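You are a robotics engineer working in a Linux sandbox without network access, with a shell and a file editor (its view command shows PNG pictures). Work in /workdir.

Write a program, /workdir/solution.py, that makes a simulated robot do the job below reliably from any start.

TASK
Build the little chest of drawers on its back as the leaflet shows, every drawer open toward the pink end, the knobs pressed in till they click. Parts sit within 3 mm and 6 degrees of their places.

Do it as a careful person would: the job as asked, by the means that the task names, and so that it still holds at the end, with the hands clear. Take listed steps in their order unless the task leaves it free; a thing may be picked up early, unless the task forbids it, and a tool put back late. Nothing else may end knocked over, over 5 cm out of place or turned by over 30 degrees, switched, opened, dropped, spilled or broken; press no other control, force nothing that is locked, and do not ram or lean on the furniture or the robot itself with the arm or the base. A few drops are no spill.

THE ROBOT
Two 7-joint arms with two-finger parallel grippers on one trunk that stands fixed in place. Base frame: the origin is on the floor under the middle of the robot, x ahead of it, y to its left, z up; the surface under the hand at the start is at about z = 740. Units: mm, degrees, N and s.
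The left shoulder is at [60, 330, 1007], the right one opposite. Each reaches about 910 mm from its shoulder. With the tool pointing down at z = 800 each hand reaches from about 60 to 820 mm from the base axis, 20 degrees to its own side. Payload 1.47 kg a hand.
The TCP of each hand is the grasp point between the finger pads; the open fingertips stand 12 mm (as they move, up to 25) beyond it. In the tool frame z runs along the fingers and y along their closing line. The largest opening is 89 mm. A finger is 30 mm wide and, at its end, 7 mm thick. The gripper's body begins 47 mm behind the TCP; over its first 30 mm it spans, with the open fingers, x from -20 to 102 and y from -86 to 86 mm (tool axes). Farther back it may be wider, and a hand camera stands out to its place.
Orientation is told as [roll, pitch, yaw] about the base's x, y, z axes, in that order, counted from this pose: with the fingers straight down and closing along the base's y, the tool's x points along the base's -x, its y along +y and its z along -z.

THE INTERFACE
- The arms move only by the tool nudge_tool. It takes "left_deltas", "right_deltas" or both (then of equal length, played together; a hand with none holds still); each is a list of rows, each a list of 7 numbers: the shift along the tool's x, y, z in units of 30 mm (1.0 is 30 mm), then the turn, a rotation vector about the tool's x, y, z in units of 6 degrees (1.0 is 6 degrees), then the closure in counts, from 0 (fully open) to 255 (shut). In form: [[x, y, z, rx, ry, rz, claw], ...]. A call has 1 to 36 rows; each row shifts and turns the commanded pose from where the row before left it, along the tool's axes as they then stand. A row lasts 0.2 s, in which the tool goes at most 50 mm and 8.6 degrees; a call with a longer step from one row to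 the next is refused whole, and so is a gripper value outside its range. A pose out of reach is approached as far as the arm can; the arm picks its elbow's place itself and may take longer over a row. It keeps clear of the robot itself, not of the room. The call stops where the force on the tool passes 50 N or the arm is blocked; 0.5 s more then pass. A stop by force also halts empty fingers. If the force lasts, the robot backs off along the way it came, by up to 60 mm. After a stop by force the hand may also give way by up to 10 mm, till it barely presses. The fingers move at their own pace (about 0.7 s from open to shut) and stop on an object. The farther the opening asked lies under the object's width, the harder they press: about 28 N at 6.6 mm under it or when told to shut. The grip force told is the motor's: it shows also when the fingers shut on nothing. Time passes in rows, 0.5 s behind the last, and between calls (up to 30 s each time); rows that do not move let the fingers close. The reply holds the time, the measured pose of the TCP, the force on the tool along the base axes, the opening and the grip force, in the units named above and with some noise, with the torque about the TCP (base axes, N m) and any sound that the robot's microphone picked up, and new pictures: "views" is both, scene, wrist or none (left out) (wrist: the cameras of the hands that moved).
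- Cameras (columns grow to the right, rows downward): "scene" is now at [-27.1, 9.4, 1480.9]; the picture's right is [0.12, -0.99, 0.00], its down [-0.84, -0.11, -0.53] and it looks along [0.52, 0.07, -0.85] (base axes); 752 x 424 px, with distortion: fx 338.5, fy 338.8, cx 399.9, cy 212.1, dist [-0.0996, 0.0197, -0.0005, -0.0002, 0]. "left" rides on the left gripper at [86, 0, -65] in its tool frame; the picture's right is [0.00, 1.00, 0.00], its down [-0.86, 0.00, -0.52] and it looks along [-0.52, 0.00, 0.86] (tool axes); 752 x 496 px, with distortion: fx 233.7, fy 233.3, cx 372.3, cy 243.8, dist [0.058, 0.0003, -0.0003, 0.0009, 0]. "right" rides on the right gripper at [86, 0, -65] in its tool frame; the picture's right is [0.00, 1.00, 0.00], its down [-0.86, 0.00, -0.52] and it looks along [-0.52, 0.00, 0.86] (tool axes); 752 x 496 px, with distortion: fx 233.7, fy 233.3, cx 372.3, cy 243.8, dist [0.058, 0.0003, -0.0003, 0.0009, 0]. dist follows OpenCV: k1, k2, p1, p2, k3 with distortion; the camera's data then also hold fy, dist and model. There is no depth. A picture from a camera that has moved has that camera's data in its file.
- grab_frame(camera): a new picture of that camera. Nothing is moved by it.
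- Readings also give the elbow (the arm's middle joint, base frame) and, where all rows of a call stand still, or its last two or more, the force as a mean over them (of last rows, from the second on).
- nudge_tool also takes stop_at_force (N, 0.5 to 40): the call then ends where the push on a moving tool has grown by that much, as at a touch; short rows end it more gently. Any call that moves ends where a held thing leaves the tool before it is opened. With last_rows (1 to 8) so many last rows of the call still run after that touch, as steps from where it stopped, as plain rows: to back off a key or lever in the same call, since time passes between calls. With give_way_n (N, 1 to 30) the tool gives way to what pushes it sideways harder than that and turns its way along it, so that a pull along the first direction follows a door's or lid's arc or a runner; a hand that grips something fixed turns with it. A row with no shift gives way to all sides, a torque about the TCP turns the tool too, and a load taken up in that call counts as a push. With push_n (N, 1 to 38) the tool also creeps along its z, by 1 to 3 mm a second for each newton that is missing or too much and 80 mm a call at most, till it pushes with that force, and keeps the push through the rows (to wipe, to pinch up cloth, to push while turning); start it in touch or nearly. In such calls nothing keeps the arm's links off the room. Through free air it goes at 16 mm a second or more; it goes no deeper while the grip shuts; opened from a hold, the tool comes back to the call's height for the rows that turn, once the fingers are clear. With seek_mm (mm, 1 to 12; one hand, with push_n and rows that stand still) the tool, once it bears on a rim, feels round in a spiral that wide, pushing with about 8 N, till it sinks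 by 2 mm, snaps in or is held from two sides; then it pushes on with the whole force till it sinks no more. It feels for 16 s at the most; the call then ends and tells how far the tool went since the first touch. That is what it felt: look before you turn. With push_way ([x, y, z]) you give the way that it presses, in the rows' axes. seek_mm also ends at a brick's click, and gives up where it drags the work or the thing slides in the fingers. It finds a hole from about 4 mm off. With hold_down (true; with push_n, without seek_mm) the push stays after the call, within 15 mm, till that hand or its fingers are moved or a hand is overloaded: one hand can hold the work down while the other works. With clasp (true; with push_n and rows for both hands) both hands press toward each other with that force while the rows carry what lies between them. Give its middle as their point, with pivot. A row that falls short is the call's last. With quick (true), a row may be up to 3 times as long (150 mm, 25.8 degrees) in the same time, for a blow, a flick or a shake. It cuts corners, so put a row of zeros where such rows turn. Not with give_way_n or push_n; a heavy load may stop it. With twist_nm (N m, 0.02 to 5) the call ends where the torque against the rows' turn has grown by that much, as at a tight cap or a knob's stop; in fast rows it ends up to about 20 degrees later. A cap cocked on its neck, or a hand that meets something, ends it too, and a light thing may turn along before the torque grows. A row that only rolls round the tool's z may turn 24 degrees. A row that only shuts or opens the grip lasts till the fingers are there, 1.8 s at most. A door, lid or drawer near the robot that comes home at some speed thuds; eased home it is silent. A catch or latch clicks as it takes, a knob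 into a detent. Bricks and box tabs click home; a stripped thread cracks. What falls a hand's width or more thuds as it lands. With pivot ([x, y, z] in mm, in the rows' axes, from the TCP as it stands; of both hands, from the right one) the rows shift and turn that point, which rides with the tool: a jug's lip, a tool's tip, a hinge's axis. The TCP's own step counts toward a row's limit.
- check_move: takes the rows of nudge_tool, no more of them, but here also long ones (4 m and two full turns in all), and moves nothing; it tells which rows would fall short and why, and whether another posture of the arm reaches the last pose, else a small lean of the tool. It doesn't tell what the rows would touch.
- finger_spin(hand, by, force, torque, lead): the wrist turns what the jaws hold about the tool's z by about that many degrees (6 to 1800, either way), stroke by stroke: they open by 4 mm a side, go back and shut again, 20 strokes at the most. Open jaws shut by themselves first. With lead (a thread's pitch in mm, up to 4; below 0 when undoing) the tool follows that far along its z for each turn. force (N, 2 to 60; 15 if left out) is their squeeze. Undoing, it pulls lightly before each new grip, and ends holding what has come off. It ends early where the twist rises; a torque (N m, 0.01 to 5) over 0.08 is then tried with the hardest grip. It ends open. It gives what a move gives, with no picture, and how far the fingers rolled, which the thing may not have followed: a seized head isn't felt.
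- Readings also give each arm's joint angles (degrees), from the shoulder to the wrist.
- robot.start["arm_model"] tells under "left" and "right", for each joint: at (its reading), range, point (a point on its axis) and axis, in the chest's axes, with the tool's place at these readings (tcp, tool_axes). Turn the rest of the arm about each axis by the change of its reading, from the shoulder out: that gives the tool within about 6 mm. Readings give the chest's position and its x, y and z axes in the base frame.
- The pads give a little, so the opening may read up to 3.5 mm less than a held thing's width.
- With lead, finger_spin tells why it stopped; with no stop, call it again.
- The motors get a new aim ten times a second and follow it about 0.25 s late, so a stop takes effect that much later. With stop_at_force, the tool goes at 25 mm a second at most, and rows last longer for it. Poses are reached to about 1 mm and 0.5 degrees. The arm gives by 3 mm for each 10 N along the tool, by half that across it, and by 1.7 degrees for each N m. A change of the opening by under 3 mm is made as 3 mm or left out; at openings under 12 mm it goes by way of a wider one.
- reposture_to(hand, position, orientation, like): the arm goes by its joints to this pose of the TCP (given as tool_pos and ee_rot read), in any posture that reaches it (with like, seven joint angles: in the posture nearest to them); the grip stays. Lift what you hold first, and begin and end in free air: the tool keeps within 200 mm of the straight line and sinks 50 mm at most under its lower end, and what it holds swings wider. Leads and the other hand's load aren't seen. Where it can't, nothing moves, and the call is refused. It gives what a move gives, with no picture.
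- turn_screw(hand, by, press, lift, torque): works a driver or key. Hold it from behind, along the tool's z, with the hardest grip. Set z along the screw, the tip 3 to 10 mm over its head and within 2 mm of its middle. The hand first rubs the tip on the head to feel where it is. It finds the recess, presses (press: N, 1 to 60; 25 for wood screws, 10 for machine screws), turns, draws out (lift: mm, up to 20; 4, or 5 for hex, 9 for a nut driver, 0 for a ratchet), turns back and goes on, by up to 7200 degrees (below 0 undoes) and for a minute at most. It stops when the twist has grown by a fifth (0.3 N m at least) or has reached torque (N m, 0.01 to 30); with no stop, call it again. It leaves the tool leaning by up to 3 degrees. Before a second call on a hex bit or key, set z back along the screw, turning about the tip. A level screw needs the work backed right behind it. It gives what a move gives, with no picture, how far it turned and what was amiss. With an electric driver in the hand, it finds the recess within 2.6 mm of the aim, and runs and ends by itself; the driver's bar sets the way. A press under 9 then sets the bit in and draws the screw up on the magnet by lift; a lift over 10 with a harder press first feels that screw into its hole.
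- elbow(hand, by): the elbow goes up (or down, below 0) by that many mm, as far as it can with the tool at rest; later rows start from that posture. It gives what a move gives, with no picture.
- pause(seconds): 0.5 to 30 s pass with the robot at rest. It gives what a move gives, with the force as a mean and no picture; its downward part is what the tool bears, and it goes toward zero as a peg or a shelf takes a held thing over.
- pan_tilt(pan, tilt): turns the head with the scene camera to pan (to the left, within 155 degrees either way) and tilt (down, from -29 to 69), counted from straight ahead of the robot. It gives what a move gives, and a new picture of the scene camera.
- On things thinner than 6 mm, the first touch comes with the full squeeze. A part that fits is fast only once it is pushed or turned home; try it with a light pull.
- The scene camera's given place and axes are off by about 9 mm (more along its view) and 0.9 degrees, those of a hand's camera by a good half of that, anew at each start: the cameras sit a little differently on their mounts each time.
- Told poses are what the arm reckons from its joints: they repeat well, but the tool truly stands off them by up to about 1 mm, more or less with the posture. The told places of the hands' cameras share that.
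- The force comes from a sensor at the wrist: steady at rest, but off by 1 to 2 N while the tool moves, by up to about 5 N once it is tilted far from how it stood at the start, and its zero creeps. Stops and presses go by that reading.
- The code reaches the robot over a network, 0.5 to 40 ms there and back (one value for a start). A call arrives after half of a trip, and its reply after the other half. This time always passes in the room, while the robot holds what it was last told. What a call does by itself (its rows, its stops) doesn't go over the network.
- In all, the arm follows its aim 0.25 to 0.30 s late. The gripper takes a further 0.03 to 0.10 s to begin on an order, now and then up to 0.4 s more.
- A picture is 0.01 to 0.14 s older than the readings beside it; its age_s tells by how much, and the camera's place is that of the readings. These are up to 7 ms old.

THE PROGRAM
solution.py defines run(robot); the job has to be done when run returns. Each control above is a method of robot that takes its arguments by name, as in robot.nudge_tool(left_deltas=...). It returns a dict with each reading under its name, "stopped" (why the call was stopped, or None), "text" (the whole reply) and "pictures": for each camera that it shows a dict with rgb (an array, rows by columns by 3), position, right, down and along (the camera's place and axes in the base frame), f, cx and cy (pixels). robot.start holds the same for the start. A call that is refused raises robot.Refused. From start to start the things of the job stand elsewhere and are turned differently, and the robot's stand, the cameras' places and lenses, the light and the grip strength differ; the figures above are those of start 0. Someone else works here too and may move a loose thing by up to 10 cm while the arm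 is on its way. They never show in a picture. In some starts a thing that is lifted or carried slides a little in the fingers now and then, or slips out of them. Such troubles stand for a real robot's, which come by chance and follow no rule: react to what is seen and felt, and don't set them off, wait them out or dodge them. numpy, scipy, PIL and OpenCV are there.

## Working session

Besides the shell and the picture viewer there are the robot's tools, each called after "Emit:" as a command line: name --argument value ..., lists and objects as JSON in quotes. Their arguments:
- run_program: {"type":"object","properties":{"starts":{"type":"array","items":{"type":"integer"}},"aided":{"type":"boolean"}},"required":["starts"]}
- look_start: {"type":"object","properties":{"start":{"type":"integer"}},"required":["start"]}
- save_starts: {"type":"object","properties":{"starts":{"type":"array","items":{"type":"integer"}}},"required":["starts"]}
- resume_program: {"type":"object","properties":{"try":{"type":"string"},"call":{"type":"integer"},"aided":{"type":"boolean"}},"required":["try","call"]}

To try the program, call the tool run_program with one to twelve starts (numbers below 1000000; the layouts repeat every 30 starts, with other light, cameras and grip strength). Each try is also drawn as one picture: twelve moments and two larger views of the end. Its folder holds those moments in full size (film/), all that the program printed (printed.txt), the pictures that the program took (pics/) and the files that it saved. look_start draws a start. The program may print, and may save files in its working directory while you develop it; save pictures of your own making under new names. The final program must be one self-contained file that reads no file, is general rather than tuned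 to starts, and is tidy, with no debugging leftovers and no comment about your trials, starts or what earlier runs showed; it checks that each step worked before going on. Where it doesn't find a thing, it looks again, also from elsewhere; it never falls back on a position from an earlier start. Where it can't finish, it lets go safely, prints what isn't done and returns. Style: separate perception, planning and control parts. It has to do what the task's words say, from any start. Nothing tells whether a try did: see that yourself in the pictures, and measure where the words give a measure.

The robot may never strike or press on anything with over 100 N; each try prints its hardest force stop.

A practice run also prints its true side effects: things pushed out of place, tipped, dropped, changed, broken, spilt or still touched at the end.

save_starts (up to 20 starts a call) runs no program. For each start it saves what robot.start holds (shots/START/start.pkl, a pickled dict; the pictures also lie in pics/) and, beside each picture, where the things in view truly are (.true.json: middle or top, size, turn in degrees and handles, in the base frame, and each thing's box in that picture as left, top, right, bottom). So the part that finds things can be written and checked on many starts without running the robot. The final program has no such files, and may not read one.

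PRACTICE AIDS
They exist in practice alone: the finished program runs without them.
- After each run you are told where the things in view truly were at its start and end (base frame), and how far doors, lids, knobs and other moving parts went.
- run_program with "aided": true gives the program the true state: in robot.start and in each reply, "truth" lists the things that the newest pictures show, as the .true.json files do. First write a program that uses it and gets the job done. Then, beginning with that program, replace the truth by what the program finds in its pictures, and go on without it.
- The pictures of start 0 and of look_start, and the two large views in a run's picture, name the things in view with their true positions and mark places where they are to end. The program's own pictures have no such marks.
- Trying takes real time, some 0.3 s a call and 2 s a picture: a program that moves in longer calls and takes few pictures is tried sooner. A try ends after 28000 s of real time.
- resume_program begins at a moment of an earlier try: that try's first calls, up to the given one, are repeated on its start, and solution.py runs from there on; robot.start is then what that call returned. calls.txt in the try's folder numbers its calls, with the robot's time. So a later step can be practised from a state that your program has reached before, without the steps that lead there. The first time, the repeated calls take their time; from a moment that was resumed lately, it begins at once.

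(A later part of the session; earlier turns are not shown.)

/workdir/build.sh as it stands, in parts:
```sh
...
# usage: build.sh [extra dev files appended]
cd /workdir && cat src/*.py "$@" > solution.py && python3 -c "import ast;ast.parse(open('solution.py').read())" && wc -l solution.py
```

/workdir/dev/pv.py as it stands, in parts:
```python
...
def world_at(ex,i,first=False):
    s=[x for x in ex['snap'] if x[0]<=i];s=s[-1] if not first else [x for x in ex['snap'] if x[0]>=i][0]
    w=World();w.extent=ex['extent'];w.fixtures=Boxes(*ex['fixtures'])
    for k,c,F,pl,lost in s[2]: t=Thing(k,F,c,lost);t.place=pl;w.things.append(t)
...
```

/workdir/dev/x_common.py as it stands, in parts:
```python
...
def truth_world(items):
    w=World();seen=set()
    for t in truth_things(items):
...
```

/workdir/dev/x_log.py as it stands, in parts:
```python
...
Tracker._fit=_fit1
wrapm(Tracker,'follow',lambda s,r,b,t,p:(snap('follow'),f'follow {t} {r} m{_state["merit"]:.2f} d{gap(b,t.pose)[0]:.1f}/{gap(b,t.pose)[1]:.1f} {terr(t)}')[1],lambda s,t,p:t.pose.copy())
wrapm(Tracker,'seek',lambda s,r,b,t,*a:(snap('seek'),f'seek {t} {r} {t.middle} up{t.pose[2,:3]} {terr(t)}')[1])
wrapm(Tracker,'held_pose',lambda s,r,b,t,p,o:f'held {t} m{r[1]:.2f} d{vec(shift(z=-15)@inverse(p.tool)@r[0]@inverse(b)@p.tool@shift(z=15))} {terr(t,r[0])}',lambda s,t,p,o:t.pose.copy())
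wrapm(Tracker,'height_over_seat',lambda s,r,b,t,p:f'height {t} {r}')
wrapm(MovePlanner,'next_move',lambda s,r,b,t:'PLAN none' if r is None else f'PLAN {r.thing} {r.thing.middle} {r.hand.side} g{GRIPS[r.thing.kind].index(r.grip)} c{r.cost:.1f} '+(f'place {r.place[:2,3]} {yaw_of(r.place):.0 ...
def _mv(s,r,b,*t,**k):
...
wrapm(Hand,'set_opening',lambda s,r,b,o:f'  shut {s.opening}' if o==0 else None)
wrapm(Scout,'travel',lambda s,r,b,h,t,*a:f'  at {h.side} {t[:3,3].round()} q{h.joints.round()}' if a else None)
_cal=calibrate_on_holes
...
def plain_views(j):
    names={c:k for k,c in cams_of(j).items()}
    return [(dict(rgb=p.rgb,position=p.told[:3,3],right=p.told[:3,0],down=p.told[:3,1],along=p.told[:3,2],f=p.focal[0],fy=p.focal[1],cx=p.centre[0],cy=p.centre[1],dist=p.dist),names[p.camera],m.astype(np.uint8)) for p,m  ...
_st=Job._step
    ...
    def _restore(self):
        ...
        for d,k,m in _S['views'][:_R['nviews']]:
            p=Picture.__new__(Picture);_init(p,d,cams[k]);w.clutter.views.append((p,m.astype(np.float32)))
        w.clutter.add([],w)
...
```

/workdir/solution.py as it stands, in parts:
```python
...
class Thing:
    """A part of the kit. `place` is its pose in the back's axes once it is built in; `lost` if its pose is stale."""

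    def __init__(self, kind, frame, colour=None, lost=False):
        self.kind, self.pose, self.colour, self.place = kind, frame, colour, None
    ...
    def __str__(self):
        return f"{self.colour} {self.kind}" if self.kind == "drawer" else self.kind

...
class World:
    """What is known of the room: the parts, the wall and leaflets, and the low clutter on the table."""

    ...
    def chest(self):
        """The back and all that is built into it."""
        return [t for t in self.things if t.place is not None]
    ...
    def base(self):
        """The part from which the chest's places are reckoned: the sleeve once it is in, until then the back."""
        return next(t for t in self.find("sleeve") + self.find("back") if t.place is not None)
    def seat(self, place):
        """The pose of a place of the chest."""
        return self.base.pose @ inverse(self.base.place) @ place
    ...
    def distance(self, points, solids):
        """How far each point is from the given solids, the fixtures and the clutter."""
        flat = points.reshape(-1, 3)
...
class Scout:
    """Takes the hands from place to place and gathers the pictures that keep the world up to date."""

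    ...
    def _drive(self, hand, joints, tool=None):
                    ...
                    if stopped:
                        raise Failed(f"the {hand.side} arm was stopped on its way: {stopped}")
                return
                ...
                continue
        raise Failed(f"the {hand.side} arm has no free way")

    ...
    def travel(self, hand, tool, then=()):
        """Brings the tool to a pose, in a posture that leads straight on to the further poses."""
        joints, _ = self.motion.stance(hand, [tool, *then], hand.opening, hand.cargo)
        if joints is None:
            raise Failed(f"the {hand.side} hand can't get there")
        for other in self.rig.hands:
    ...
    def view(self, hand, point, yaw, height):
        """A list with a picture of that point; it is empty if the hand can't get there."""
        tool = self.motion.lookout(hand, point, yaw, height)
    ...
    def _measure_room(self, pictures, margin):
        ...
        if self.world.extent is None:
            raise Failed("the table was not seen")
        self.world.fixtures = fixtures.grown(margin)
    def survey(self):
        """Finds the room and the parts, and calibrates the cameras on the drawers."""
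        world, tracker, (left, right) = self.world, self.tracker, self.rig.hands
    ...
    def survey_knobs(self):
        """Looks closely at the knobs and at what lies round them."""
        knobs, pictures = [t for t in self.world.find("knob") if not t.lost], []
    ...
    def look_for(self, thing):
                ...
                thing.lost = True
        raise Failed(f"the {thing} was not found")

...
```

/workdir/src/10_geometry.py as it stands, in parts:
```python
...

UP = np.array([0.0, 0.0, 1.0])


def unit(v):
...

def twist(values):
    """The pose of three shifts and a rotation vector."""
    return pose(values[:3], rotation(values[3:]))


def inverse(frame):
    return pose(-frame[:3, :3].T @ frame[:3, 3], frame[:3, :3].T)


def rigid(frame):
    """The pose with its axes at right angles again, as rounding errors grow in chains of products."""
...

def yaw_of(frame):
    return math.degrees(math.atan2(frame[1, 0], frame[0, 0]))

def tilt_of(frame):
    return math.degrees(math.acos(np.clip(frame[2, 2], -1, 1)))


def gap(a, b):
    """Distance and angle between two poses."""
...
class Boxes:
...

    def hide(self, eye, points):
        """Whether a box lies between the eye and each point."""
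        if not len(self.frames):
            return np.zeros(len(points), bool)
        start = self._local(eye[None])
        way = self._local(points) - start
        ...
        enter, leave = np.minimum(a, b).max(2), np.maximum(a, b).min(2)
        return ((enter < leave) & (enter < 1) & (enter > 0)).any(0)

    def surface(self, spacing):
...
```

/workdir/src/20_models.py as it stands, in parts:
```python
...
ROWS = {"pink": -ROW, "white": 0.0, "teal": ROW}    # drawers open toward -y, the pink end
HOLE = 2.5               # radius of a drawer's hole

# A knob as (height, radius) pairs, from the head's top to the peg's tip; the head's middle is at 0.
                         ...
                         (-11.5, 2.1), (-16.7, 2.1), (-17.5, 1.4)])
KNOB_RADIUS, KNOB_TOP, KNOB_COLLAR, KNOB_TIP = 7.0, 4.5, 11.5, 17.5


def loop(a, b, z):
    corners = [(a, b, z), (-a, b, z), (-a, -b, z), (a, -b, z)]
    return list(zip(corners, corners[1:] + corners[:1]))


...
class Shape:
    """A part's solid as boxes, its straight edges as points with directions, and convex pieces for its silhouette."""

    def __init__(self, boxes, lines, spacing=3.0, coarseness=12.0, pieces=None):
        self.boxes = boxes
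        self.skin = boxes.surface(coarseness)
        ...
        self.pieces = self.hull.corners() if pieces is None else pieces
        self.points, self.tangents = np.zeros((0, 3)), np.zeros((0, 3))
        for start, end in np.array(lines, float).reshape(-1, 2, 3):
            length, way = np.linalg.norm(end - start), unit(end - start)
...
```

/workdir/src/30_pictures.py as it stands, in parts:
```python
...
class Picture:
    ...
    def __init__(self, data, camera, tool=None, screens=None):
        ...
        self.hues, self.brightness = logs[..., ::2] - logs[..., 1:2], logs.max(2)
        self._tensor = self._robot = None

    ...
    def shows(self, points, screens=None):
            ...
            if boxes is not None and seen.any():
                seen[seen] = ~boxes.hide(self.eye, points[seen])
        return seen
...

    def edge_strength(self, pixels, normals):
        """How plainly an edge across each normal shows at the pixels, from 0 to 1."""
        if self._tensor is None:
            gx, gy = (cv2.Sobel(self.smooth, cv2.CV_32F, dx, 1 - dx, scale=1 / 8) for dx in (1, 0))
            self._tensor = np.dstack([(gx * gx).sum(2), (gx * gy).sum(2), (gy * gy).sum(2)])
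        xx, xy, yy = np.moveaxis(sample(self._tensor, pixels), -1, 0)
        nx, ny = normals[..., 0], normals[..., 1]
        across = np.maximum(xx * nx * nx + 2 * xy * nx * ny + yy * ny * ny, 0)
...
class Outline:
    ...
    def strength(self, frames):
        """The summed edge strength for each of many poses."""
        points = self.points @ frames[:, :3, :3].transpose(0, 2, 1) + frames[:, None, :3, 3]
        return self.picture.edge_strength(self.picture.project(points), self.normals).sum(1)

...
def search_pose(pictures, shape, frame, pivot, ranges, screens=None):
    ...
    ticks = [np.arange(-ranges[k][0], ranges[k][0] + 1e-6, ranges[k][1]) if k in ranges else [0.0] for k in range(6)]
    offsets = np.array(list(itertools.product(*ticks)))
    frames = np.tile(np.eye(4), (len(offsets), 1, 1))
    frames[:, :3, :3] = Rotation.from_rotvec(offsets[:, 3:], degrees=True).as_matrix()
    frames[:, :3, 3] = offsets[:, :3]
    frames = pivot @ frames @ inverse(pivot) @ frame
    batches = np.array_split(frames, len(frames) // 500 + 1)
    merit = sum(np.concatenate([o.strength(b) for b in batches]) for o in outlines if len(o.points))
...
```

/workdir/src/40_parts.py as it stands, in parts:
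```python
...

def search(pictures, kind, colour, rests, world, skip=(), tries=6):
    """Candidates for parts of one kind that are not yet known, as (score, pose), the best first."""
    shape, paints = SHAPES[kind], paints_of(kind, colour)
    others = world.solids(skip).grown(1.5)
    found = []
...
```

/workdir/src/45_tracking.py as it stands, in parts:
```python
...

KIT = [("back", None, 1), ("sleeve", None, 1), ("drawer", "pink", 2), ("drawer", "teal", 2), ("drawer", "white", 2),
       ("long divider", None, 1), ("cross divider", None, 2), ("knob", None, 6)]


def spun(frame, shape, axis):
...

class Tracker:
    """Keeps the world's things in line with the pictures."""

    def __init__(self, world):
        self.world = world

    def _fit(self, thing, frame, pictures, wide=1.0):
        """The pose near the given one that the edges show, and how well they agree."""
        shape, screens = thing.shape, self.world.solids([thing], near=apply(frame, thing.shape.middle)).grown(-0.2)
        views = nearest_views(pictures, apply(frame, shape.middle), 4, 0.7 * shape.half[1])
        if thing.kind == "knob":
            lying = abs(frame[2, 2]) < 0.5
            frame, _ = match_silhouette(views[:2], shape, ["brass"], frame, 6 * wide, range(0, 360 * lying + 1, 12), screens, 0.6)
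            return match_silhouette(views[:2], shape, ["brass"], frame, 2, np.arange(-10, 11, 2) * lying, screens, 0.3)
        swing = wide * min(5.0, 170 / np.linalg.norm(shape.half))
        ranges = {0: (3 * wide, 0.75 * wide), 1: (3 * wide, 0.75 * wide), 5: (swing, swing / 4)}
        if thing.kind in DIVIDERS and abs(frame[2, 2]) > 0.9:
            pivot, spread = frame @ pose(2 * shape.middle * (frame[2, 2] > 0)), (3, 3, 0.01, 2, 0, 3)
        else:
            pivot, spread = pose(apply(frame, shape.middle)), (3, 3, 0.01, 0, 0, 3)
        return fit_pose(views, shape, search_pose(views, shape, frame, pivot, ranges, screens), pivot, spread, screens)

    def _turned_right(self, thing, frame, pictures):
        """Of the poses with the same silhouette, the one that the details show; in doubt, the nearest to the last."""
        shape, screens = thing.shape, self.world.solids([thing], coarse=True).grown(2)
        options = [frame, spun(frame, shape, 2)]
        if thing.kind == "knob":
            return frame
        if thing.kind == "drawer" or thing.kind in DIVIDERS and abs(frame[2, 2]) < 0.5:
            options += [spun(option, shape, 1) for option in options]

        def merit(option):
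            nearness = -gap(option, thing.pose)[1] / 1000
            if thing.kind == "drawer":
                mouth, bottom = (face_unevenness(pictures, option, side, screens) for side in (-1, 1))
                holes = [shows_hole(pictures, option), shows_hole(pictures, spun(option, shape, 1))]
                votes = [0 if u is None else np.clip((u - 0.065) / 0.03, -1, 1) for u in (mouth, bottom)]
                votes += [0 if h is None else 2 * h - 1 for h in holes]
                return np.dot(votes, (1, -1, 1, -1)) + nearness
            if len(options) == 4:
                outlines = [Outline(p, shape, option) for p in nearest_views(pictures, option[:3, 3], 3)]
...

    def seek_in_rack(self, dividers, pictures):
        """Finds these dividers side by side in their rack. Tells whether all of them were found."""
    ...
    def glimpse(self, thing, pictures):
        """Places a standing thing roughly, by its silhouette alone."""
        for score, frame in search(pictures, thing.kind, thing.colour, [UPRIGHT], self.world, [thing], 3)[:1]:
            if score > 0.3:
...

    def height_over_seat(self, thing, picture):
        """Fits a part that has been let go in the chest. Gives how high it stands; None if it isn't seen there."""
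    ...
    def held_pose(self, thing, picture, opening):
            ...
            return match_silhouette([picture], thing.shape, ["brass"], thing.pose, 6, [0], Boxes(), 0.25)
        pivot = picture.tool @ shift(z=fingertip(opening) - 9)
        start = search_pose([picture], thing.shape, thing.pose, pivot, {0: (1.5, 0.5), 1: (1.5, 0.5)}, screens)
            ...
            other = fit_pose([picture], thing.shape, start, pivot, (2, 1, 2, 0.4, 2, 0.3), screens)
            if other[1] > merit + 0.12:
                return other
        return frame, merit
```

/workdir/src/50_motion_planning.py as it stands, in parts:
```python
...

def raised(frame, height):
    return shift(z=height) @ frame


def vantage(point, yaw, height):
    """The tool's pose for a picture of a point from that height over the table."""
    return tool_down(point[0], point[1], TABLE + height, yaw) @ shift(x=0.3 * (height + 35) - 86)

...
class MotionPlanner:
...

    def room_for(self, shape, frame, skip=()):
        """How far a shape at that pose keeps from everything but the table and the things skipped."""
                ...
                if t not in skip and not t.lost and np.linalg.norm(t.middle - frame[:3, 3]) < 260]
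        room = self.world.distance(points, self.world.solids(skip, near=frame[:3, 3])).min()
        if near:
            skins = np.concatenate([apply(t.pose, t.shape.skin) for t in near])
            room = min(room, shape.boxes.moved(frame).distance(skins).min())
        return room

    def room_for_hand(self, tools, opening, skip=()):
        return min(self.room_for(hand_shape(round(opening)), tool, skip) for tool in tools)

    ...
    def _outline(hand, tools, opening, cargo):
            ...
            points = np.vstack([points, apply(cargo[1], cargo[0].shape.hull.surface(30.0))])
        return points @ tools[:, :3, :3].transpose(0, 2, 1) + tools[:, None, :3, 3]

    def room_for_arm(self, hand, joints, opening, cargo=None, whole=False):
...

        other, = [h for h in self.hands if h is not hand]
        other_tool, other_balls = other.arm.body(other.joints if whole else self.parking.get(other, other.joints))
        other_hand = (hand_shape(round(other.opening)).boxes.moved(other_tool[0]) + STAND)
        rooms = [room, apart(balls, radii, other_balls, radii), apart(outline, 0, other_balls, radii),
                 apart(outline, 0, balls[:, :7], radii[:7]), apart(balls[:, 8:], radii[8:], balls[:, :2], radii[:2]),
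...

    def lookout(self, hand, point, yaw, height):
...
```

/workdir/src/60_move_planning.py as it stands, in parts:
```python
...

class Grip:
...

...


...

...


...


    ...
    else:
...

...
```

```bash
cd /workdir && cp -r src /tmp/src_v1 && python3 - <<'E'
exec(open('/workdir/dev/edit.py').read())
# ---- geometry
sub('10','''    def hide(self, eye, points):
        """Whether a box lies between the eye and each point."""
        if not len(self.frames):
            return np.zeros(len(points), bool)
        start = self._local(eye[None])''','''    def reach(self, eye, points):
        """After what share of the way from the eye to each point the line meets a box; infinite if it meets none."""
        if not len(self.frames):
            return np.full(len(points), np.inf)
        start = self._local(eye[None])''')
sub('10','''        return ((enter < leave) & (enter < 1) & (enter > 0)).any(0)
''','''        return np.where((enter < leave) & (enter > 0), enter, np.inf).min(0)
''')
sub('10','''def yaw_of(frame):''','''def apply_each(frames, points):
    """The points under each of many poses, indexed [pose, point]."""
    return points @ frames[:, :3, :3].transpose(0, 2, 1) + frames[:, None, :3, 3]


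def raised(frame, height):
    return shift(z=height) @ frame


def yaw_of(frame):''')
sub('10','''def twist(values):
    """The pose of three shifts and a rotation vector."""
    return pose(values[:3], rotation(values[3:]))
''','''def twist(values):
    """The pose of three shifts and a rotation vector."""
    return pose(values[:3], rotation(values[3:]))


def twists(rows):
    frames = np.tile(np.eye(4), (len(rows), 1, 1))
    frames[:, :3, 3], frames[:, :3, :3] = rows[:, :3], Rotation.from_rotvec(rows[:, 3:], degrees=True).as_matrix()
    return frames
''')
sub('10','''def tilt_of(frame):
    return math.degrees(math.acos(np.clip(frame[2, 2], -1, 1)))


''','')
sub('10','''UP = np.array([0.0, 0.0, 1.0])
''','''UP = np.array([0.0, 0.0, 1.0])
QUARTER_TURNS = Rotation.create_group("O").as_matrix().round()     # the 24 ways to turn a cube into itself
''')
sub('50','''def raised(frame, height):
    return shift(z=height) @ frame


''','''def backed(tool, distance):
    return tool @ shift(z=-distance)


''')
sub('30','~boxes.hide(self.eye, points[seen])','boxes.reach(self.eye, points[seen]) >= 1')
sub('30','''        points = self.points @ frames[:, :3, :3].transpose(0, 2, 1) + frames[:, None, :3, 3]
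        return self.picture.edge_strength(self.picture.project(points), self.normals).sum(1)''','''        return self.picture.edge_strength(self.picture.project(apply_each(frames, self.points)), self.normals).sum(1)''')
sub('30','''    offsets = np.array(list(itertools.product(*ticks)))
    frames = np.tile(np.eye(4), (len(offsets), 1, 1))
    frames[:, :3, :3] = Rotation.from_rotvec(offsets[:, 3:], degrees=True).as_matrix()
    frames[:, :3, 3] = offsets[:, :3]
    frames = pivot @ frames @ inverse(pivot) @ frame
''','''    frames = pivot @ twists(np.array(list(itertools.product(*ticks)))) @ inverse(pivot) @ frame
''')
sub('30','''    def edge_strength(self, pixels, normals):
        """How plainly an edge across each normal shows at the pixels, from 0 to 1."""
        if self._tensor is None:
            gx, gy = (cv2.Sobel(self.smooth, cv2.CV_32F, dx, 1 - dx, scale=1 / 8) for dx in (1, 0))
            self._tensor = np.dstack([(gx * gx).sum(2), (gx * gy).sum(2), (gy * gy).sum(2)])
        xx, xy, yy = np.moveaxis(sample(self._tensor, pixels), -1, 0)
''','''    def edge_strength(self, pixels, normals, blur=0.0):
        """How plainly an edge across each normal shows at the pixels, or within about `blur` of them; from 0 to 1."""
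        if blur not in self._tensors:
            gx, gy = (cv2.Sobel(self.smooth, cv2.CV_32F, dx, 1 - dx, scale=1 / 8) for dx in (1, 0))
            tensor = np.dstack([(gx * gx).sum(2), (gx * gy).sum(2), (gy * gy).sum(2)])
            self._tensors[blur] = cv2.GaussianBlur(tensor, (0, 0), blur) * math.hypot(1, blur) if blur else tensor
        xx, xy, yy = np.moveaxis(sample(self._tensors[blur], pixels), -1, 0)
''')
sub('30','self._tensor = self._robot = None','self._tensors, self._robot = {}, None')
sub('50','return points @ tools[:, :3, :3].transpose(0, 2, 1) + tools[:, None, :3, 3]','return apply_each(tools, points)')
E
cat > src/25_world.py <<'E'


class Thing:
    """A part of the kit. `place` is its pose in the back's axes once it is built in; `lost` if its pose is stale.

    `troubles` counts the steps with it that failed, and `missed` lists the grips that failed to take it."""

    def __init__(self, kind, frame, colour=None, lost=False):
        self.kind, self.pose, self.colour, self.place = kind, frame, colour, None
        self.shape, self.lost, self.troubles, self.missed = SHAPES[kind], lost, 0, []

    def __str__(self):
        return f"{self.colour} {self.kind}" if self.kind == "drawer" else self.kind

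    @property
    def middle(self):
        return apply(self.pose, self.shape.middle)

    @property
    def skin(self):
        return apply(self.pose, self.shape.skin)


class World:
    """What is known of the room: the parts, the wall and leaflets, and the low clutter on the table."""

    def __init__(self):
        self.things = [Thing(kind, np.eye(4), colour, lost=True) for kind, colour, count in KIT for _ in range(count)]
        self.find("back")[0].place = np.eye(4)
        self.extent, self.fixtures, self.clutter = None, Boxes(), None

    def on_table(self, points, margin=0.0):
        x0, x1, y0, y1 = np.array(self.extent) + margin * np.array([1, -1, 1, -1])
        return (points[..., 0] > x0) & (points[..., 0] < x1) & (points[..., 1] > y0) & (points[..., 1] < y1)

    def find(self, kind):
        return [t for t in self.things if t.kind == kind]

    def loose(self, *kinds):
        return [t for t in self.things if t.kind in kinds and t.place is None]

    @property
    def chest(self):
        """The back and all that is built into it."""
        return [t for t in self.things if t.place is not None]

    @property
    def base(self):
        """The part from which the chest's places are reckoned: the sleeve once it is in, until then the back."""
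        return next(t for t in self.find("sleeve") + self.find("back") if t.place is not None)

    def seat(self, place):
        """The pose of a place of the chest."""
        return self.base.pose @ inverse(self.base.place) @ place

    def places_for(self, thing):
        """The free places of the chest that a part may take, in the back's axes."""
        if thing.kind == "drawer":
            places = [shift(x, ROWS[thing.colour], FLOOR) for x in (-COLUMN, COLUMN)]
        elif thing.kind == "knob":
            places = [shift(x, y, FLOOR + DEPTH + KNOB_COLLAR) @ turn(z=yaw)
                      for x in (-COLUMN, COLUMN) for y in ROWS.values() for yaw in range(0, 360, 15)]
        elif thing.kind == "cross divider":
            places = [flat_pose(0, y, FLOOR, yaw) for y in (-ROW / 2, ROW / 2) for yaw in (0, 180)]
        else:
            places = [flat_pose(0, 0, FLOOR, yaw) for yaw in ((0, 180) if thing.kind == "sleeve" else (90, -90))]
        taken = [t.place for t in self.chest if t.kind == thing.kind]
        return [place for place in places if all(np.linalg.norm((place - other)[:2, 3]) > 10 for other in taken)]

    def place_reached(self, thing):
        """The free place that a loose part has sunk more than half way into; None if there is none."""
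        for place in self.places_for(thing):
            offset = inverse(self.seat(place)) @ thing.pose
            if np.linalg.norm(offset[:2, 3]) < 3 and offset[2, 3] < 0.55 * ENTRY[thing.kind] and np.linalg.norm(
                    rotation_vector(offset)) < 8:
                return place
        return None

    def solids(self, skip=(), coarse=False, near=None, above=-math.inf):
        """The boxes of the things, or their hulls if `coarse`; only of those near a point and above a height."""
        boxes = Boxes()
        for thing in self.things:
            if thing not in skip and not thing.lost and (near is None or np.linalg.norm(thing.middle - near) < 260):
                hull = thing.shape.hull.moved(thing.pose)
                if thing.middle[2] + np.abs(thing.pose[2, :3]) @ thing.shape.half > above:
                    boxes += hull if coarse else thing.shape.boxes.moved(thing.pose)
        return boxes

    def distance(self, points, solids, clutter=True):
        """How far each point is from the given solids, the fixtures and the clutter."""
        flat = points.reshape(-1, 3)
        result = (solids + self.fixtures).distance(flat)
        if clutter and self.clutter is not None:
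            result = np.minimum(result, self.clutter.distance(flat))
        return result.reshape(points.shape[:-1])
E
cat > src/42_fallen.py <<'E'

# ======================================================================================
# Perception: finding a part that has fallen and may lie anyhow
# ======================================================================================


class Witness:
    """What one picture says about a part with these paints, where the things already known don't hide it."""

    def __init__(self, picture, paints, known):
        self.picture = picture
        height, width = picture.rgb.shape[:2]
        pixels = np.stack(np.meshgrid(np.arange(width), np.arange(height)), -1).astype(np.float32)
        self.paint = cv2.GaussianBlur(picture.painted(pixels, paints).astype(np.float32), (0, 0), 0.8)
        coarse = pixels[1::3, 1::3]
        rays = np.array_split(picture.eye + picture.rays(coarse), 40)
        depth = np.concatenate([(known + picture.screens).reach(picture.eye, batch) for batch in rays])
        depth = np.minimum(depth, 3000).reshape(coarse.shape[:2]).astype(np.float32)
        self.depth = cv2.resize(depth, (width, height), interpolation=cv2.INTER_NEAREST)
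        self.depth[[0, 1, -2, -1]] = self.depth[:, [0, 1, -2, -1]] = 0

    def _sight(self, points):
        pixels, way = self.picture.project(points), points - self.picture.eye
        return pixels, (np.linalg.norm(way, axis=-1) < sample(self.depth, pixels)) & (way @ self.picture.frame[:3, 2] > 10)

    def paint_at(self, points):
        """For each point: how surely it has the paint, and whether it is in open view."""
        pixels, seen = self._sight(points)
        return sample(self.paint, pixels) * seen, seen

    def score(self, shape, frames, blur):
        """For each pose of a shape's middle: how well paint fills the shape and edges run along its hull."""
        paint, seen = self.paint_at(apply_each(frames, shape.core - shape.middle))
        points, ways, sides = hull_edges(shape)
        pixels, plain = self._sight(apply_each(frames, points))
        along = unit(self.picture.project(apply_each(frames, points + ways)) - pixels)
        eyes = np.einsum("nji,nj->ni", frames[:, :3, :3], self.picture.eye - frames[:, :3, 3])
        plain &= ((eyes[:, None] - points) * sides > 0).any(2)
        edges = self.picture.edge_strength(pixels, along[..., ::-1] * (1, -1), blur)
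        return (2 * paint - seen).mean(1) + 3 * (plain * (edges - 0.15)).mean(1)


@functools.lru_cache(maxsize=None)
def hull_edges(shape):
    """Points on the edges of a shape's hull, from its middle, with their directions and the faces that meet there."""
    rows = []
    for axis, signs in itertools.product(range(3), itertools.product((-1, 1), repeat=2)):
        way, sides, count = np.eye(3)[axis], np.insert(signs, axis, 0), round(shape.half[axis] / shape.half.sum() * 13)
        rows += [((sides + way * (2 * k + 1 - count) / count) * shape.half, way, sides) for k in range(count)]
    return [np.array(column, float) for column in zip(*rows)]


def painted_space(witnesses, near, reach, cell):
    """Points over the table round a place, and for each the share of the pictures that show the paint there."""
    grid = Grid.around(near, reach, cell)
    points = np.array([grid.at(TABLE + level) for level in np.arange(1.5, 2 * DEPTH, cell)])
    paint, seen = np.sum([witness.paint_at(points) for witness in witnesses], 0)
    return points, paint / np.maximum(seen, 2)


def tumbled_poses(witnesses, shape, near, reach):
    """Poses round a place that a box-like part may have, the likeliest first: many guesses each climb to their best."""
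    points, share = painted_space(witnesses, near, reach, 4.0)
    spots, dice, count = points[share > 0.75], np.random.default_rng(0), 8000
    if len(spots) < 10:
        return []
    corners, swing = shape.hull.corners()[0] - shape.middle, math.degrees(1 / np.linalg.norm(shape.half))

    def rated(frames, blur):
        frames[:, 2, 3] += np.maximum(TABLE - apply_each(frames, corners)[..., 2].min(1), 0)
        return np.concatenate([sum(w.score(shape, batch, blur) for w in witnesses)
                               for batch in np.array_split(frames, len(frames) // 500 + 1)])

    def best_distinct(frames, scores, count, apart):
        frames, kept = frames[np.argsort(-scores)], []
        traits = np.c_[frames[:, :3, 3], np.einsum("nij,j,nkj->nik", frames[:, :3, :3], shape.half / 2,
                                                   frames[:, :3, :3]).reshape(-1, 9)]
        free = np.ones(len(frames), bool)
        while free.any() and len(kept) < count:
            kept.append(free.argmax())
            free &= np.linalg.norm(traits - traits[kept[-1]], axis=1) > apart
        return frames[kept]

    tilts = dice.normal(0, 1, (count, 3)) * dice.choice((2.0, 12.0, 40.0), (count, 1))
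    frames = twists(np.c_[dice.choice(spots, count), tilts]) @ twists(np.outer(dice.uniform(0, 360, count), np.eye(6)[5]))
    frames[:, :3, :3] = frames[:, :3, :3] @ dice.choice(QUARTER_TURNS, count)
    scores = rated(frames, 4.0)
    for count, tries, step, blur in ((300, 5, 7.0, 4.0), (120, 10, 3.5, 2.5), (40, 25, 1.8, 1.2), (12, 40, 0.8, 0.0)):
        frames = best_distinct(frames, scores, count, 2 * step + 2)
        scores, rows = rated(frames, blur), np.arange(len(frames))
        for _ in range(10):
            steps = dice.normal(0, step, (tries * len(frames), 6)) * dice.choice((0, 0.4, 1.2), (tries * len(frames), 6))
            guesses = np.tile(frames, (tries, 1, 1)) @ twists(steps * np.repeat((1, swing), 3))
            options = np.r_[scores, rated(guesses, blur)].reshape(tries + 1, -1)
            frames = np.r_[frames, guesses].reshape(tries + 1, -1, 4, 4)[options.argmax(0), rows]
            scores = options.max(0)
    return list(best_distinct(frames, scores, 5, 4) @ pose(-shape.middle))


def knob_poses(witnesses, near, reach):
    """Rough resting poses for a knob round a place, on the table or on top of something."""
    points, share = painted_space(witnesses, near, reach, 2.5)
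    merit, frames = ndimage.uniform_filter(share ** 2, 4), []
    while merit.max() > 0.3 and len(frames) < 8:
        centre = points.reshape(-1, 3)[merit.argmax()]
        around = np.linalg.norm(points - centre, axis=-1)
        centre = np.average(points[around < 14], 0, share[around < 14] ** 4)
        level = centre[2] - TABLE - KNOB_RADIUS
        level = next((known for known in (0, FLOOR + DEPTH) if abs(level - known) < 4), max(level, 0))
        frames += [shift(*centre[:2], level) @ rest for rest, _ in RESTS["knob"]]
        merit[around < 22] = 0
    return frames


def levelled(frame, shape):
    """The pose set exactly on the table, if one of the shape's faces lies about there."""
    axis = np.abs(frame[2, :3]).argmax()
    normal, middle = frame[:3, axis] * np.sign(frame[2, axis]), apply(frame, shape.middle)
    if normal[2] < math.cos(math.radians(2)) or middle[2] - shape.half[axis] > TABLE + 1.3:
        return frame
    axes = rotation(np.degrees(np.cross(normal, UP))) @ frame[:3, :3]
    return pose((*middle[:2], TABLE + shape.half[axis]), axes) @ pose(-shape.middle)
E
python3 - <<'E'
exec(open('/workdir/dev/edit.py').read())
sub('20','''HOLE = 2.5               # radius of a drawer's hole
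''','')
sub('20','''KNOB_RADIUS, KNOB_TOP, KNOB_COLLAR, KNOB_TIP = 7.0, 4.5, 11.5, 17.5
''','''KNOB_RADIUS, KNOB_TOP, KNOB_COLLAR, KNOB_TIP = 7.0, 4.5, 11.5, 17.5

KIT = [("back", None, 1), ("sleeve", None, 1), ("drawer", "pink", 2), ("drawer", "teal", 2), ("drawer", "white", 2),
       ("long divider", None, 1), ("cross divider", None, 2), ("knob", None, 6)]
# The kinds of part in the leaflet's order, and how high over its seat each is when it first meets the chest
ENTRY = {"sleeve": 13.0, "long divider": DEPTH, "cross divider": DEPTH, "drawer": DEPTH, "knob": KNOB_TIP - KNOB_COLLAR}
''')
sub('20','''    """A part's solid as boxes, its straight edges as points with directions, and convex pieces for its silhouette."""
''','''    """A part's solid as boxes, its straight edges as points with directions, and convex pieces for its silhouette.

    `skin` holds points on its surface, and `core` points within its pieces."""
''')
sub('20','''        self.points, self.tangents = np.zeros((0, 3)), np.zeros((0, 3))
''','''        shares = 0.5 + 0.45 * np.cos(np.outer(np.arange(1, 41), (0.8192, 0.671, 0.5497)) % 1 * math.pi)
        self.core = np.array([low + share * (high - low) for share, low, high in zip(
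            shares, itertools.cycle(self.pieces.min(1)), itertools.cycle(self.pieces.max(1)))])
        self.points, self.tangents = np.zeros((0, 3)), np.zeros((0, 3))
''')
sub('45','''KIT = [("back", None, 1), ("sleeve", None, 1), ("drawer", "pink", 2), ("drawer", "teal", 2), ("drawer", "white", 2),
       ("long divider", None, 1), ("cross divider", None, 2), ("knob", None, 6)]

''','')
s=open('src/45_tracking.py').read()
a=s.index('class Tracker:');b=s.index('    def seek_in_rack(')
s=s[:a]+'''class Tracker:
    """Keeps the world's things in line with the pictures."""

    def __init__(self, world):
        self.world = world

    def _mates(self, thing):
        """The things that move with this one."""
        return [thing] if thing.place is None else self.world.chest

    def _screens(self, thing, frame):
        """What may hide a thing that has this pose."""
        middle, screens = apply(frame, thing.shape.middle), Boxes()
        for mate in self._mates(thing):
            if mate is not thing:
                screens += mate.shape.boxes.moved(frame @ inverse(thing.pose) @ mate.pose)
        above = middle[2] - 3 if thing.kind == "knob" else -math.inf
        return (screens + self.world.solids(self._mates(thing), near=middle, above=above)).grown(-0.2)

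    def _fit(self, thing, frame, pictures, wide=1.0):
        """Slides and turns a pose, at its height, to where the pictures show the thing. Also how well they agree."""
        shape, screens = thing.shape, self._screens(thing, frame)
        views = nearest_views(pictures, apply(frame, shape.middle), 4, 0.7 * shape.half[1])
        if thing.kind == "knob":
            lying = abs(frame[2, 2]) < 0.5
            for reach, yaws, cell in ((6 * wide, range(0, 360, 12), 0.6), (2, range(-10, 11, 2), 0.3)):
                frame, score = match_silhouette(views[:3], shape, ["brass"], frame, reach, yaws if lying else [0], screens, cell)
            return frame, score
        swing = wide * min(5.0, 170 / np.linalg.norm(shape.half))
        ranges = {0: (3 * wide, 0.75 * wide), 1: (3 * wide, 0.75 * wide), 5: (swing, swing / 4)}
        if thing.kind in DIVIDERS and frame[2, 2] > 0.99:
            pivot, spread = frame, (3, 3, 0.01, 2, 0, 3)
        else:
            pivot, spread = pose(apply(frame, shape.middle)), (3, 3, 0.01, 0, 0, 3)
        return fit_pose(views, shape, search_pose(views, shape, frame, pivot, ranges, screens), pivot, spread, screens)

    def _fit_freely(self, thing, frame, witnesses):
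        """Refines a pose in all six ways. Also gives how well edges and paint agree with it."""
        pictures, shape, screens = [w.picture for w in witnesses], thing.shape, self._screens(thing, frame)
        if thing.kind == "knob":
            return self._fit(thing, frame, pictures)
        frame, merit = fit_pose(pictures, shape, self._turned_right(thing, frame, pictures),
                                pose(apply(frame, shape.middle)), [3] * 6, screens)
        paint, seen = np.sum([w.paint_at(apply(frame, shape.core)) for w in witnesses], (0, 2))
        return levelled(frame, shape), merit * paint / max(seen, 0.4 * len(shape.core))

    def _turned_right(self, thing, frame, pictures):
        """Of the poses with the same silhouette, the one that the details show; in doubt, the nearest to the last."""
        shape, screens = thing.shape, self.world.solids([thing], coarse=True).grown(2)
        options = [frame, spun(frame, shape, 2)]
        options += [spun(option, shape, 1) for option in options]

        def merit(option):
            nearness = -gap(option, thing.pose)[1] / 1000
            if thing.kind == "drawer":
                mouth, bottom = (face_unevenness(pictures, option, side, screens) for side in (-1, 1))
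                holes = [shows_hole(pictures, option), shows_hole(pictures, spun(option, shape, 1))]
                votes = [0 if u is None else np.clip((u - 0.065) / 0.03, -1, 1) for u in (mouth, bottom)]
                votes += [0 if h is None else 2 * h - 1 for h in holes]
                return np.dot(votes, (1, -1, 1, -1)) + nearness
            if thing.kind in DIVIDERS:
                outlines = [Outline(p, shape, option, self._screens(thing, option)) for p in pictures[-4:]]
                return sum(o.strength(option[None])[0] - 0.2 * len(o.points) for o in outlines if len(o.points)) + nearness
            return option[2, 2] + nearness

        return frame if thing.kind == "knob" else max(options, key=merit)

    def _moved(self, thing, frame):
        """Takes over a new pose; what is built together moves together."""
        motion = frame @ inverse(thing.pose)
        if gap(frame, thing.pose)[0] > 8:
            thing.missed = []
        for part in self._mates(thing):
            part.pose, part.lost = rigid(motion @ part.pose), False

    def _looks(self, thing):
        """The shape and the paints by which a thing's silhouette is known."""
        if thing.place is None or thing.kind == "back":
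            return thing.shape, paints_of(thing.kind, thing.colour)
        return Shape(thing.shape.hull, []), ["blue", "board", "gold"] + list(ROWS)

    def follow(self, thing, pictures):
        """Refines the pose of a thing that should be about where it was. Tells whether it is there."""
        frame, merit = self._fit(thing, thing.pose, pictures)
        if merit < 0.75 and thing.kind != "knob":
            rough, score = match_silhouette(nearest_views(pictures, thing.middle, 3), *self._looks(thing), thing.pose, 14,
                                            np.arange(-12, 13, 3), self.world.solids(self._mates(thing)).grown(1.5))
            if score > 0.2:
                frame, merit = max((frame, merit), self._fit(thing, rough, pictures), key=lambda fit: fit[1])
        if merit < (0.3 if thing.kind == "knob" else 0.42):
            return False
        lying = thing.kind in DIVIDERS and abs(frame[2, 2]) < 0.8
        self._moved(thing, self._turned_right(thing, frame, pictures) if thing.kind == "drawer" or lying else frame)
        return True

    def candidates(self, thing, pictures, rests=None, tries=4):
        """Rough poses of a lost thing as it may rest on the table, as (score, pose), the best first."""
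        if thing.place is not None:
            rests = [(shift(z=TABLE + thing.place[2, 3]), 180)]
        found = search(pictures, *self._looks(thing), rests or RESTS[thing.kind], self.world, self._mates(thing), tries)
        others = self.world.solids(self._mates(thing), coarse=True)
        return [(score, frame) for score, frame in found
                if score > 0.15 and others.distance(apply(frame, [thing.shape.middle]))[0] > 0]

    def seek(self, thing, pictures, rests=None):
        """Searches the whole table for a lost thing. Tells whether it was found."""
        fits = [(score, *self._fit(thing, frame, pictures, 1.4)) for score, frame in self.candidates(thing, pictures, rests)[:4]]
        fits = [fit for fit in fits if fit[2] > (0.3 if thing.kind == "knob" else 0.45)]
        if fits:
            frame = max(fits, key=lambda fit: fit[2] * math.sqrt(fit[0]))[1]
            self._moved(thing, self._turned_right(thing, frame, pictures) if thing.place is None else
                        min(frame, spun(frame, thing.shape, 2), key=lambda option: gap(option, thing.pose)[1]))
        return bool(fits)

    def seek_anyhow(self, thing, pictures, near, reach):
        """Searches round a place for a loose part, however it lies. Tells whether it was found."""
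        known = self.world.solids([thing]).grown(-0.3)
        witnesses = [Witness(p, paints_of(thing.kind, thing.colour), known) for p in pictures]
        frames = knob_poses(witnesses, near, reach) if thing.kind == "knob" else \\
            tumbled_poses(witnesses, thing.shape, near, reach)
        seats = {tuple(place[:2, 3]): self.world.seat(place) for place in self.world.places_for(thing)}
        frames += [frame for frame in [*seats.values(), thing.pose] if np.linalg.norm((frame[:3, 3] - near)[:2]) < reach]
        frames += [self._fit(thing, frame, pictures, 1.4)[0] for _, frame in self.candidates(thing, pictures, tries=2)[:2]]
        frame, merit = max((self._fit_freely(thing, frame, witnesses) for frame in frames), key=lambda fit: fit[1],
                           default=(None, 0))
        if merit > 0.4:
            self._moved(thing, frame)
        return merit > 0.4

'''+s[b:]
s=s.replace('''        for score, frame in search(pictures, thing.kind, thing.colour, [UPRIGHT], self.world, [thing], 3)[:1]:''','''        for score, frame in self.candidates(thing, pictures, [UPRIGHT], 3)[:1]:''')
a=s.index('    def height_over_seat(');b=s.index('        pivot = picture.tool @ shift(z=fingertip')
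s=s[:a]+'''    def height_over_seat(self, thing, pictures):
        """Fits a part that has been let go in the chest. Gives how high it stands; None if it isn't seen there."""
        seat = self.world.seat(thing.place)
        if thing.kind == "knob":
            others = self.world.solids([thing], above=seat[2, 3])
            return 0.0 if match_silhouette(pictures, thing.shape, ["brass"], seat, 3, [0], others, 0.5)[1] > 0.15 else None
        screens, fits = self.world.solids([thing], near=thing.middle).grown(-0.2), []
        for height in (0, 4, 8, 12, 16, 20):
            fits.append(fit_pose(pictures, thing.shape, raised(seat, height), seat, (0.4, 0.4, 30, 0.1, 0.1, 0.5), screens))
            if fits[-1][1] > 0.7:
                break
        frame, merit = max(fits, key=lambda fit: fit[1])
        return frame[2, 3] - seat[2, 3] if merit > 0.35 else None

    def held_pose(self, thing, picture, opening):
        """Where a held thing truly is, as it may have slid or swung between the pads; where it was, if that is unclear."""
        if thing.kind == "knob":
            frame, score = match_silhouette([picture], thing.shape, ["brass"], thing.pose, 7, [0], Boxes(), 0.25)
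            return frame if score > 0.45 else thing.pose
        screens = self.world.solids([thing], near=thing.middle).grown(-0.2)
'''+s[b:]
s=s.replace('''            if other[1] > merit + 0.12:
                return other
        return frame, merit''','''            if other[1] > merit + 0.12:
                frame, merit = other
        return frame if merit > 0.3 else thing.pose''')
open('src/45_tracking.py','w').write(s)
sub('40','''def search(pictures, kind, colour, rests, world, skip=(), tries=6):
    """Candidates for parts of one kind that are not yet known, as (score, pose), the best first."""
    shape, paints = SHAPES[kind], paints_of(kind, colour)
''','''def search(pictures, shape, paints, rests, world, skip, tries):
    """Poses of a shape that rests on the table and is none of the things known, as (score, pose), the best first."""
''')
E
```

```text
(no output)
```

```bash
cd /workdir && python3 - <<'E'
exec(open('/workdir/dev/edit.py').read())
sub('45','''outlines = [Outline(p, shape, option, self._screens(thing, option)) for p in pictures[-4:]]''','''views = nearest_views(pictures, apply(frame, shape.middle), 3, 20)
                outlines = [Outline(p, shape, option, self._screens(thing, option)) for p in views]''')
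sub('50','''def vantage(point, yaw, height):
    """The tool's pose for a picture of a point from that height over the table."""
    return tool_down(point[0], point[1], TABLE + height, yaw) @ shift(x=0.3 * (height + 35) - 86)''','''def vantage(point, yaw, height, slant):
    """The tool's pose at that height over the table for a picture of a point, seen with that slope from upright."""
    return tool_down(point[0], point[1], TABLE + height, yaw) @ shift(x=slant * (height + 35) - 86)''')
sub('50','def lookout(self, hand, point, yaw, height):','def lookout(self, hand, point, yaw, height, slant):')
sub('50','yaw + swing, height)','yaw + swing, height, slant)')
sub('50','def room_for(self, shape, frame, skip=()):','def room_for(self, shape, frame, skip=(), clutter=True):')
sub('50',"self.world.solids(skip, near=frame[:3, 3])).min()","self.world.solids(skip, near=frame[:3, 3]), clutter).min()")
sub('50','''            skins = np.concatenate([apply(t.pose, t.shape.skin) for t in near])
            room = min(room, shape.boxes.moved(frame).distance(skins).min())''','''            room = min(room, shape.boxes.moved(frame).distance(np.concatenate([t.skin for t in near])).min())''')
sub('50','''    def room_for_hand(self, tools, opening, skip=()):
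        return min(self.room_for(hand_shape(round(opening)), tool, skip) for tool in tools)''','''    def room_for_hand(self, tools, opening, skip=(), clutter=True):
        return min(self.room_for(hand_shape(round(opening)), tool, skip, clutter) for tool in tools)

    def other(self, hand):
        return self.hands[1 - self.hands.index(hand)]''')
sub('50','''        other, = [h for h in self.hands if h is not hand]
''','''        other = self.other(hand)
''')
sub('50','''        other_hand = (hand_shape(round(other.opening)).boxes.moved(other_tool[0]) + STAND)
''','''        other_hand = hand_shape(round(other.opening)).boxes.moved(other_tool[0]) + STAND
        if other.load is not None:
            other_hand += other.load.shape.hull.moved(other_tool[0] @ other.grip)
''')
s=open('src/60_move_planning.py').read()
a=s.index('HOVER = ');b=s.index('class Grip:')
s=s[:a]+'''HOVER = 60.0     # a hand arrives this far before a grip


'''+s[b:]
a=s.index('def drawer_grips():');b=s.index('class MovePlanner:')
s=s[:a]+'''def drawer_grips():
    """From above by its sides; or by its bottom and the rim of its open side, where the sides are not free."""
    for yaw, aside, opening in itertools.product((90, -90), (0, -9, 9), (70, 62)):
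        yield Grip(pinch((0, aside, DEPTH), yaw, 54, 15), 54, opening, abs(aside) / 9 + (70 - opening) / 8, 17)
    for yaw, aside in itertools.product((0, 180), (-16, 16)):
        yield Grip(pinch((aside, 0, DEPTH), yaw, 38, 15), 38, 48, 5, 17)


def box_grips(shape):
    """Grips from every side across a part's hull, each near one end so that the other hand has room."""
    for axes in QUARTER_TURNS:
        length, width, height = 2 * np.abs(axes.T) @ shape.half
        depths = (15,) if height > 15 else (height + 0.2, height + 6)
        for side, depth in itertools.product((1, -1), depths if width < 65 else ()):
            tool = pose(shape.middle, axes) @ shift(side * min(length / 2 - 13, 40), 0, depth - height / 2 - fingertip(width))
            yield Grip(tool, width, max(width + 12, 22), 1 + (depth < 5))


def knob_grips():
    """For a knob that lies with its x axis up, or stands on its head. The first two let a level hand build it in."""
    def low_pinch(rest, yaw, width, middle, lean, inset):
        reach = (rest[2, 3] - TABLE - 1 - inset * math.sin(math.radians(abs(lean)))) / math.cos(math.radians(lean))
        corner = shift(np.sign(lean) * (15 - inset), 0, reach - fingertip(width))
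        return pose(axes=rest[:3, :3].T) @ tool_down(middle, 0, 0, yaw) @ turn(y=lean) @ corner

    (lying, _), (standing, _) = RESTS["knob"]
    for opening, cost in ((28, 0), (21, 1.5)):
        yield Grip(low_pinch(lying, 0, 14, 0, -7, 23.5), 14, opening, cost, 0)
    for yaw, side in itertools.product((0, 90, 180, 270), (1, -1)):
        width, middle = (22, 6.5) if yaw % 180 else (14, 0)
        for lean, inset in ((2, 15), (12, 4), (28, 5), (42, 4.5)):
            cost = 1 + lean / 20 + (width - 14) / 3
            yield Grip(low_pinch(lying, yaw, width, middle, side * lean, inset), width, width + 8, cost)
        yield Grip(low_pinch(standing, yaw, 14, 0, side * 42, 4.5), 14, 24, 4)


GRIPS = {"sleeve": list(sleeve_grips()), "long divider": list(divider_grips((0,))),
         "cross divider": list(divider_grips((-21, 21))), "drawer": list(drawer_grips()), "knob": list(knob_grips())}
FITTING = {kind: [grip for grip in grips if grip.short is not None] for kind, grips in GRIPS.items()}
for _kind in ("sleeve", "drawer", *DIVIDERS):
    GRIPS[_kind] += box_grips(SHAPES[_kind])


@functools.lru_cache(maxsize=None)
def go_together(first, second):
    """Whether one hand can come for a part with the second grip, and the other then leave it from the first."""
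    if first.tool[:3, 2] @ second.tool[:3, 2] > 0.5:
        return False
    giver, taker = hand_shape(round(first.opening)), hand_shape(round(second.opening))
    between = [inverse(backed(first.tool, a)) @ backed(second.tool, b) for a, b in ((0, 0), (0, 30), (30, 0))]
    return all(giver.boxes.distance(apply(frame, taker.skin)).min() > 9 for frame in between)


def rests_for_relay(thing):
    """How a part can be left on the table, over its origin. A knob that stands on its head is left to topple."""
    if thing.kind == "knob" and thing.pose[2, 2] < -0.8:
        return [shift(z=TABLE + 12) @ turn(x, y) @ turn(x=180) for x, y in ((65, 0), (-65, 0), (0, 65), (0, -65))]
    return [] if thing.kind in DIVIDERS else [RESTS[thing.kind][0][0]]


class Move:
    """A hand takes a thing with a grip and builds it in at `place`, or sets it down at `spot`.

    With a `second` grip, the spot is in the air, and the other hand takes the thing over there."""

    def __init__(self, cost, thing, hand, grip, place=None, spot=None, second=None):
        self.cost, self.thing, self.hand, self.grip = cost, thing, hand, grip
        self.place, self.spot, self.second = place, spot, second


'''+s[b:]
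a=s.index('    def _stance_cost(');b=s.index('    def _knob_outlook(')
s=s[:a]+'''    def _stance_cost(self, hand, first, last, opening):
        """The cost of the arm's posture for going from one pose to the other; poses within a few mm share it."""
        key = hand.side, tuple(np.round(np.r_[first[:3], last[:3]] / (0.05, 0.05, 0.05, 5)).ravel())
        if key not in self._stances:
            self._stances[key] = self.motion.stance(hand, [first, last], opening)[1]
        return self._stances[key]

    def _takes(self, thing, frame, grips, hands=None, daring=False):
        """The cost of each hand and grip that can take the thing from that pose, or leave it there.

        The clutter is known only roughly, and errs on the large side: if `daring`, fingers may feel their way into it."""
        costs = {}
        for grip in grips:
            tool = frame @ grip.tool
            if tool[2, 2] > -0.5:
                continue
            tools, cost = [tool, backed(tool, 25)], grip.cost + 6 * thing.missed.count(grip)
            room = self.motion.room_for_hand(tools, grip.opening, [thing])
            if daring and room <= 1:
                cost += 10 - max(room, -20) / 2
                room = self.motion.room_for_hand(tools, grip.opening, [thing], clutter=False)
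            for hand in (hands or self.motion.hands) if room > 1 else ():
                more = self._stance_cost(hand, backed(tool, HOVER), tool, grip.opening) + (max(7 - room, 0) / 3) ** 2
                if more < math.inf:
                    costs[hand, grip] = cost + more
        return costs

    def _build_cost(self, thing, hand, grip, place):
        tool = raised(self.world.seat(place) @ grip.tool, grip.short)
        skip = [thing] + (self.world.chest if thing.kind != "knob" else [])
        room = self.motion.room_for_hand([tool], grip.width + 8, skip)
        if room < 2:
            return math.inf
        return self._stance_cost(hand, raised(tool, ENTRY[thing.kind] + 40), tool, grip.width) + (max(4 - room, 0) / 1.5) ** 2

'''+s[b:]
a=s.index('    def _builder(')
s=s[:a]+'''    def _builder(self, thing):
        """A function that gives the cost and the best place for building the part in with a hand and a grip."""
        places = self.world.places_for(thing)
        outlook = self._knob_outlook(thing, places) if thing.kind == "knob" else {}
        least = min(outlook.values(), default=0)

        @functools.lru_cache(maxsize=None)
        def best(hand, grip):
            options = [(self._build_cost(thing, hand, grip, place) + outlook.get(tuple(place[:2, 3]), 0) - least, place)
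                       for place in (places if grip.short is not None else ())]
            return min(options, key=lambda option: option[0], default=(math.inf, None))

        return best

    def _spots(self, thing):
        """Points of clear table that both hands reach, the best first."""
        points = Grid(25.0).at(TABLE + 5).reshape(-1, 3)
        radius = np.linalg.norm(thing.shape.half[:2])
        points = points[self.world.on_table(points, radius + 60)]
        room = self.world.distance(points, self.world.solids([thing], coarse=True)) - radius
        reach = np.max([np.linalg.norm((points - hand.arm.shoulder)[:, :2], axis=1) for hand in self.motion.hands], 0)
        merit = np.minimum(room, 60) - np.maximum(reach - 600, 0) / 3 - 1000 * (room < 12)
        for _ in range(8):
            point = points[merit.argmax()]
            if merit.max() > -500:
                yield point * (1, 1, 0)
            merit[np.linalg.norm(points - point, axis=1) < 55] = -1000

    def _relay(self, thing, builder, takes):
        """The best move to a spot of the table from which the thing can be built in; None if there is none."""
        takes = sorted(takes.items(), key=lambda take: take[1])[:6]
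        fitting = [grip for grip in FITTING[thing.kind] if grip.cost < 1]
        rests, best = rests_for_relay(thing), None
        for rank, point in enumerate(self._spots(thing) if takes and rests else ()):
            for rest, yaw in itertools.product(rests, range(0, 360, 45)):
                spot = flat_pose(*point, yaw) @ rest
                onward = 0 if len(rests) > 1 else min((cost + builder(*key)[0] for key, cost in
                                                       self._takes(thing, spot, fitting).items()), default=math.inf)
                for (hand, grip), cost in takes:
                    cost += 5 + onward + rank / 2
                    if cost < (best.cost if best else math.inf):
                        cost += self._takes(thing, spot, [grip], [hand]).get((hand, grip), math.inf)
                        if cost < (best.cost if best else math.inf):
                            best = Move(cost, thing, hand, grip, spot=spot)
            if best and best.cost < takes[0][1] + 9 + 2 * rank:
                break
        return best

    def _meeting(self, thing, giver, first, second):
        """The cost and the pose in the air at which a part can pass from one grip to the other."""
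        taker, ways = self.motion.other(giver), (first.tool[:3, 2], second.tool[:3, 2])
        across = unit(ways[0] - ways[1])
        down = unit(ways[0] + ways[1]) if ways[0] @ ways[1] > -0.9 else -first.tool[:3, 0]
        toward = unit(taker.arm.shoulder - giver.arm.shoulder)
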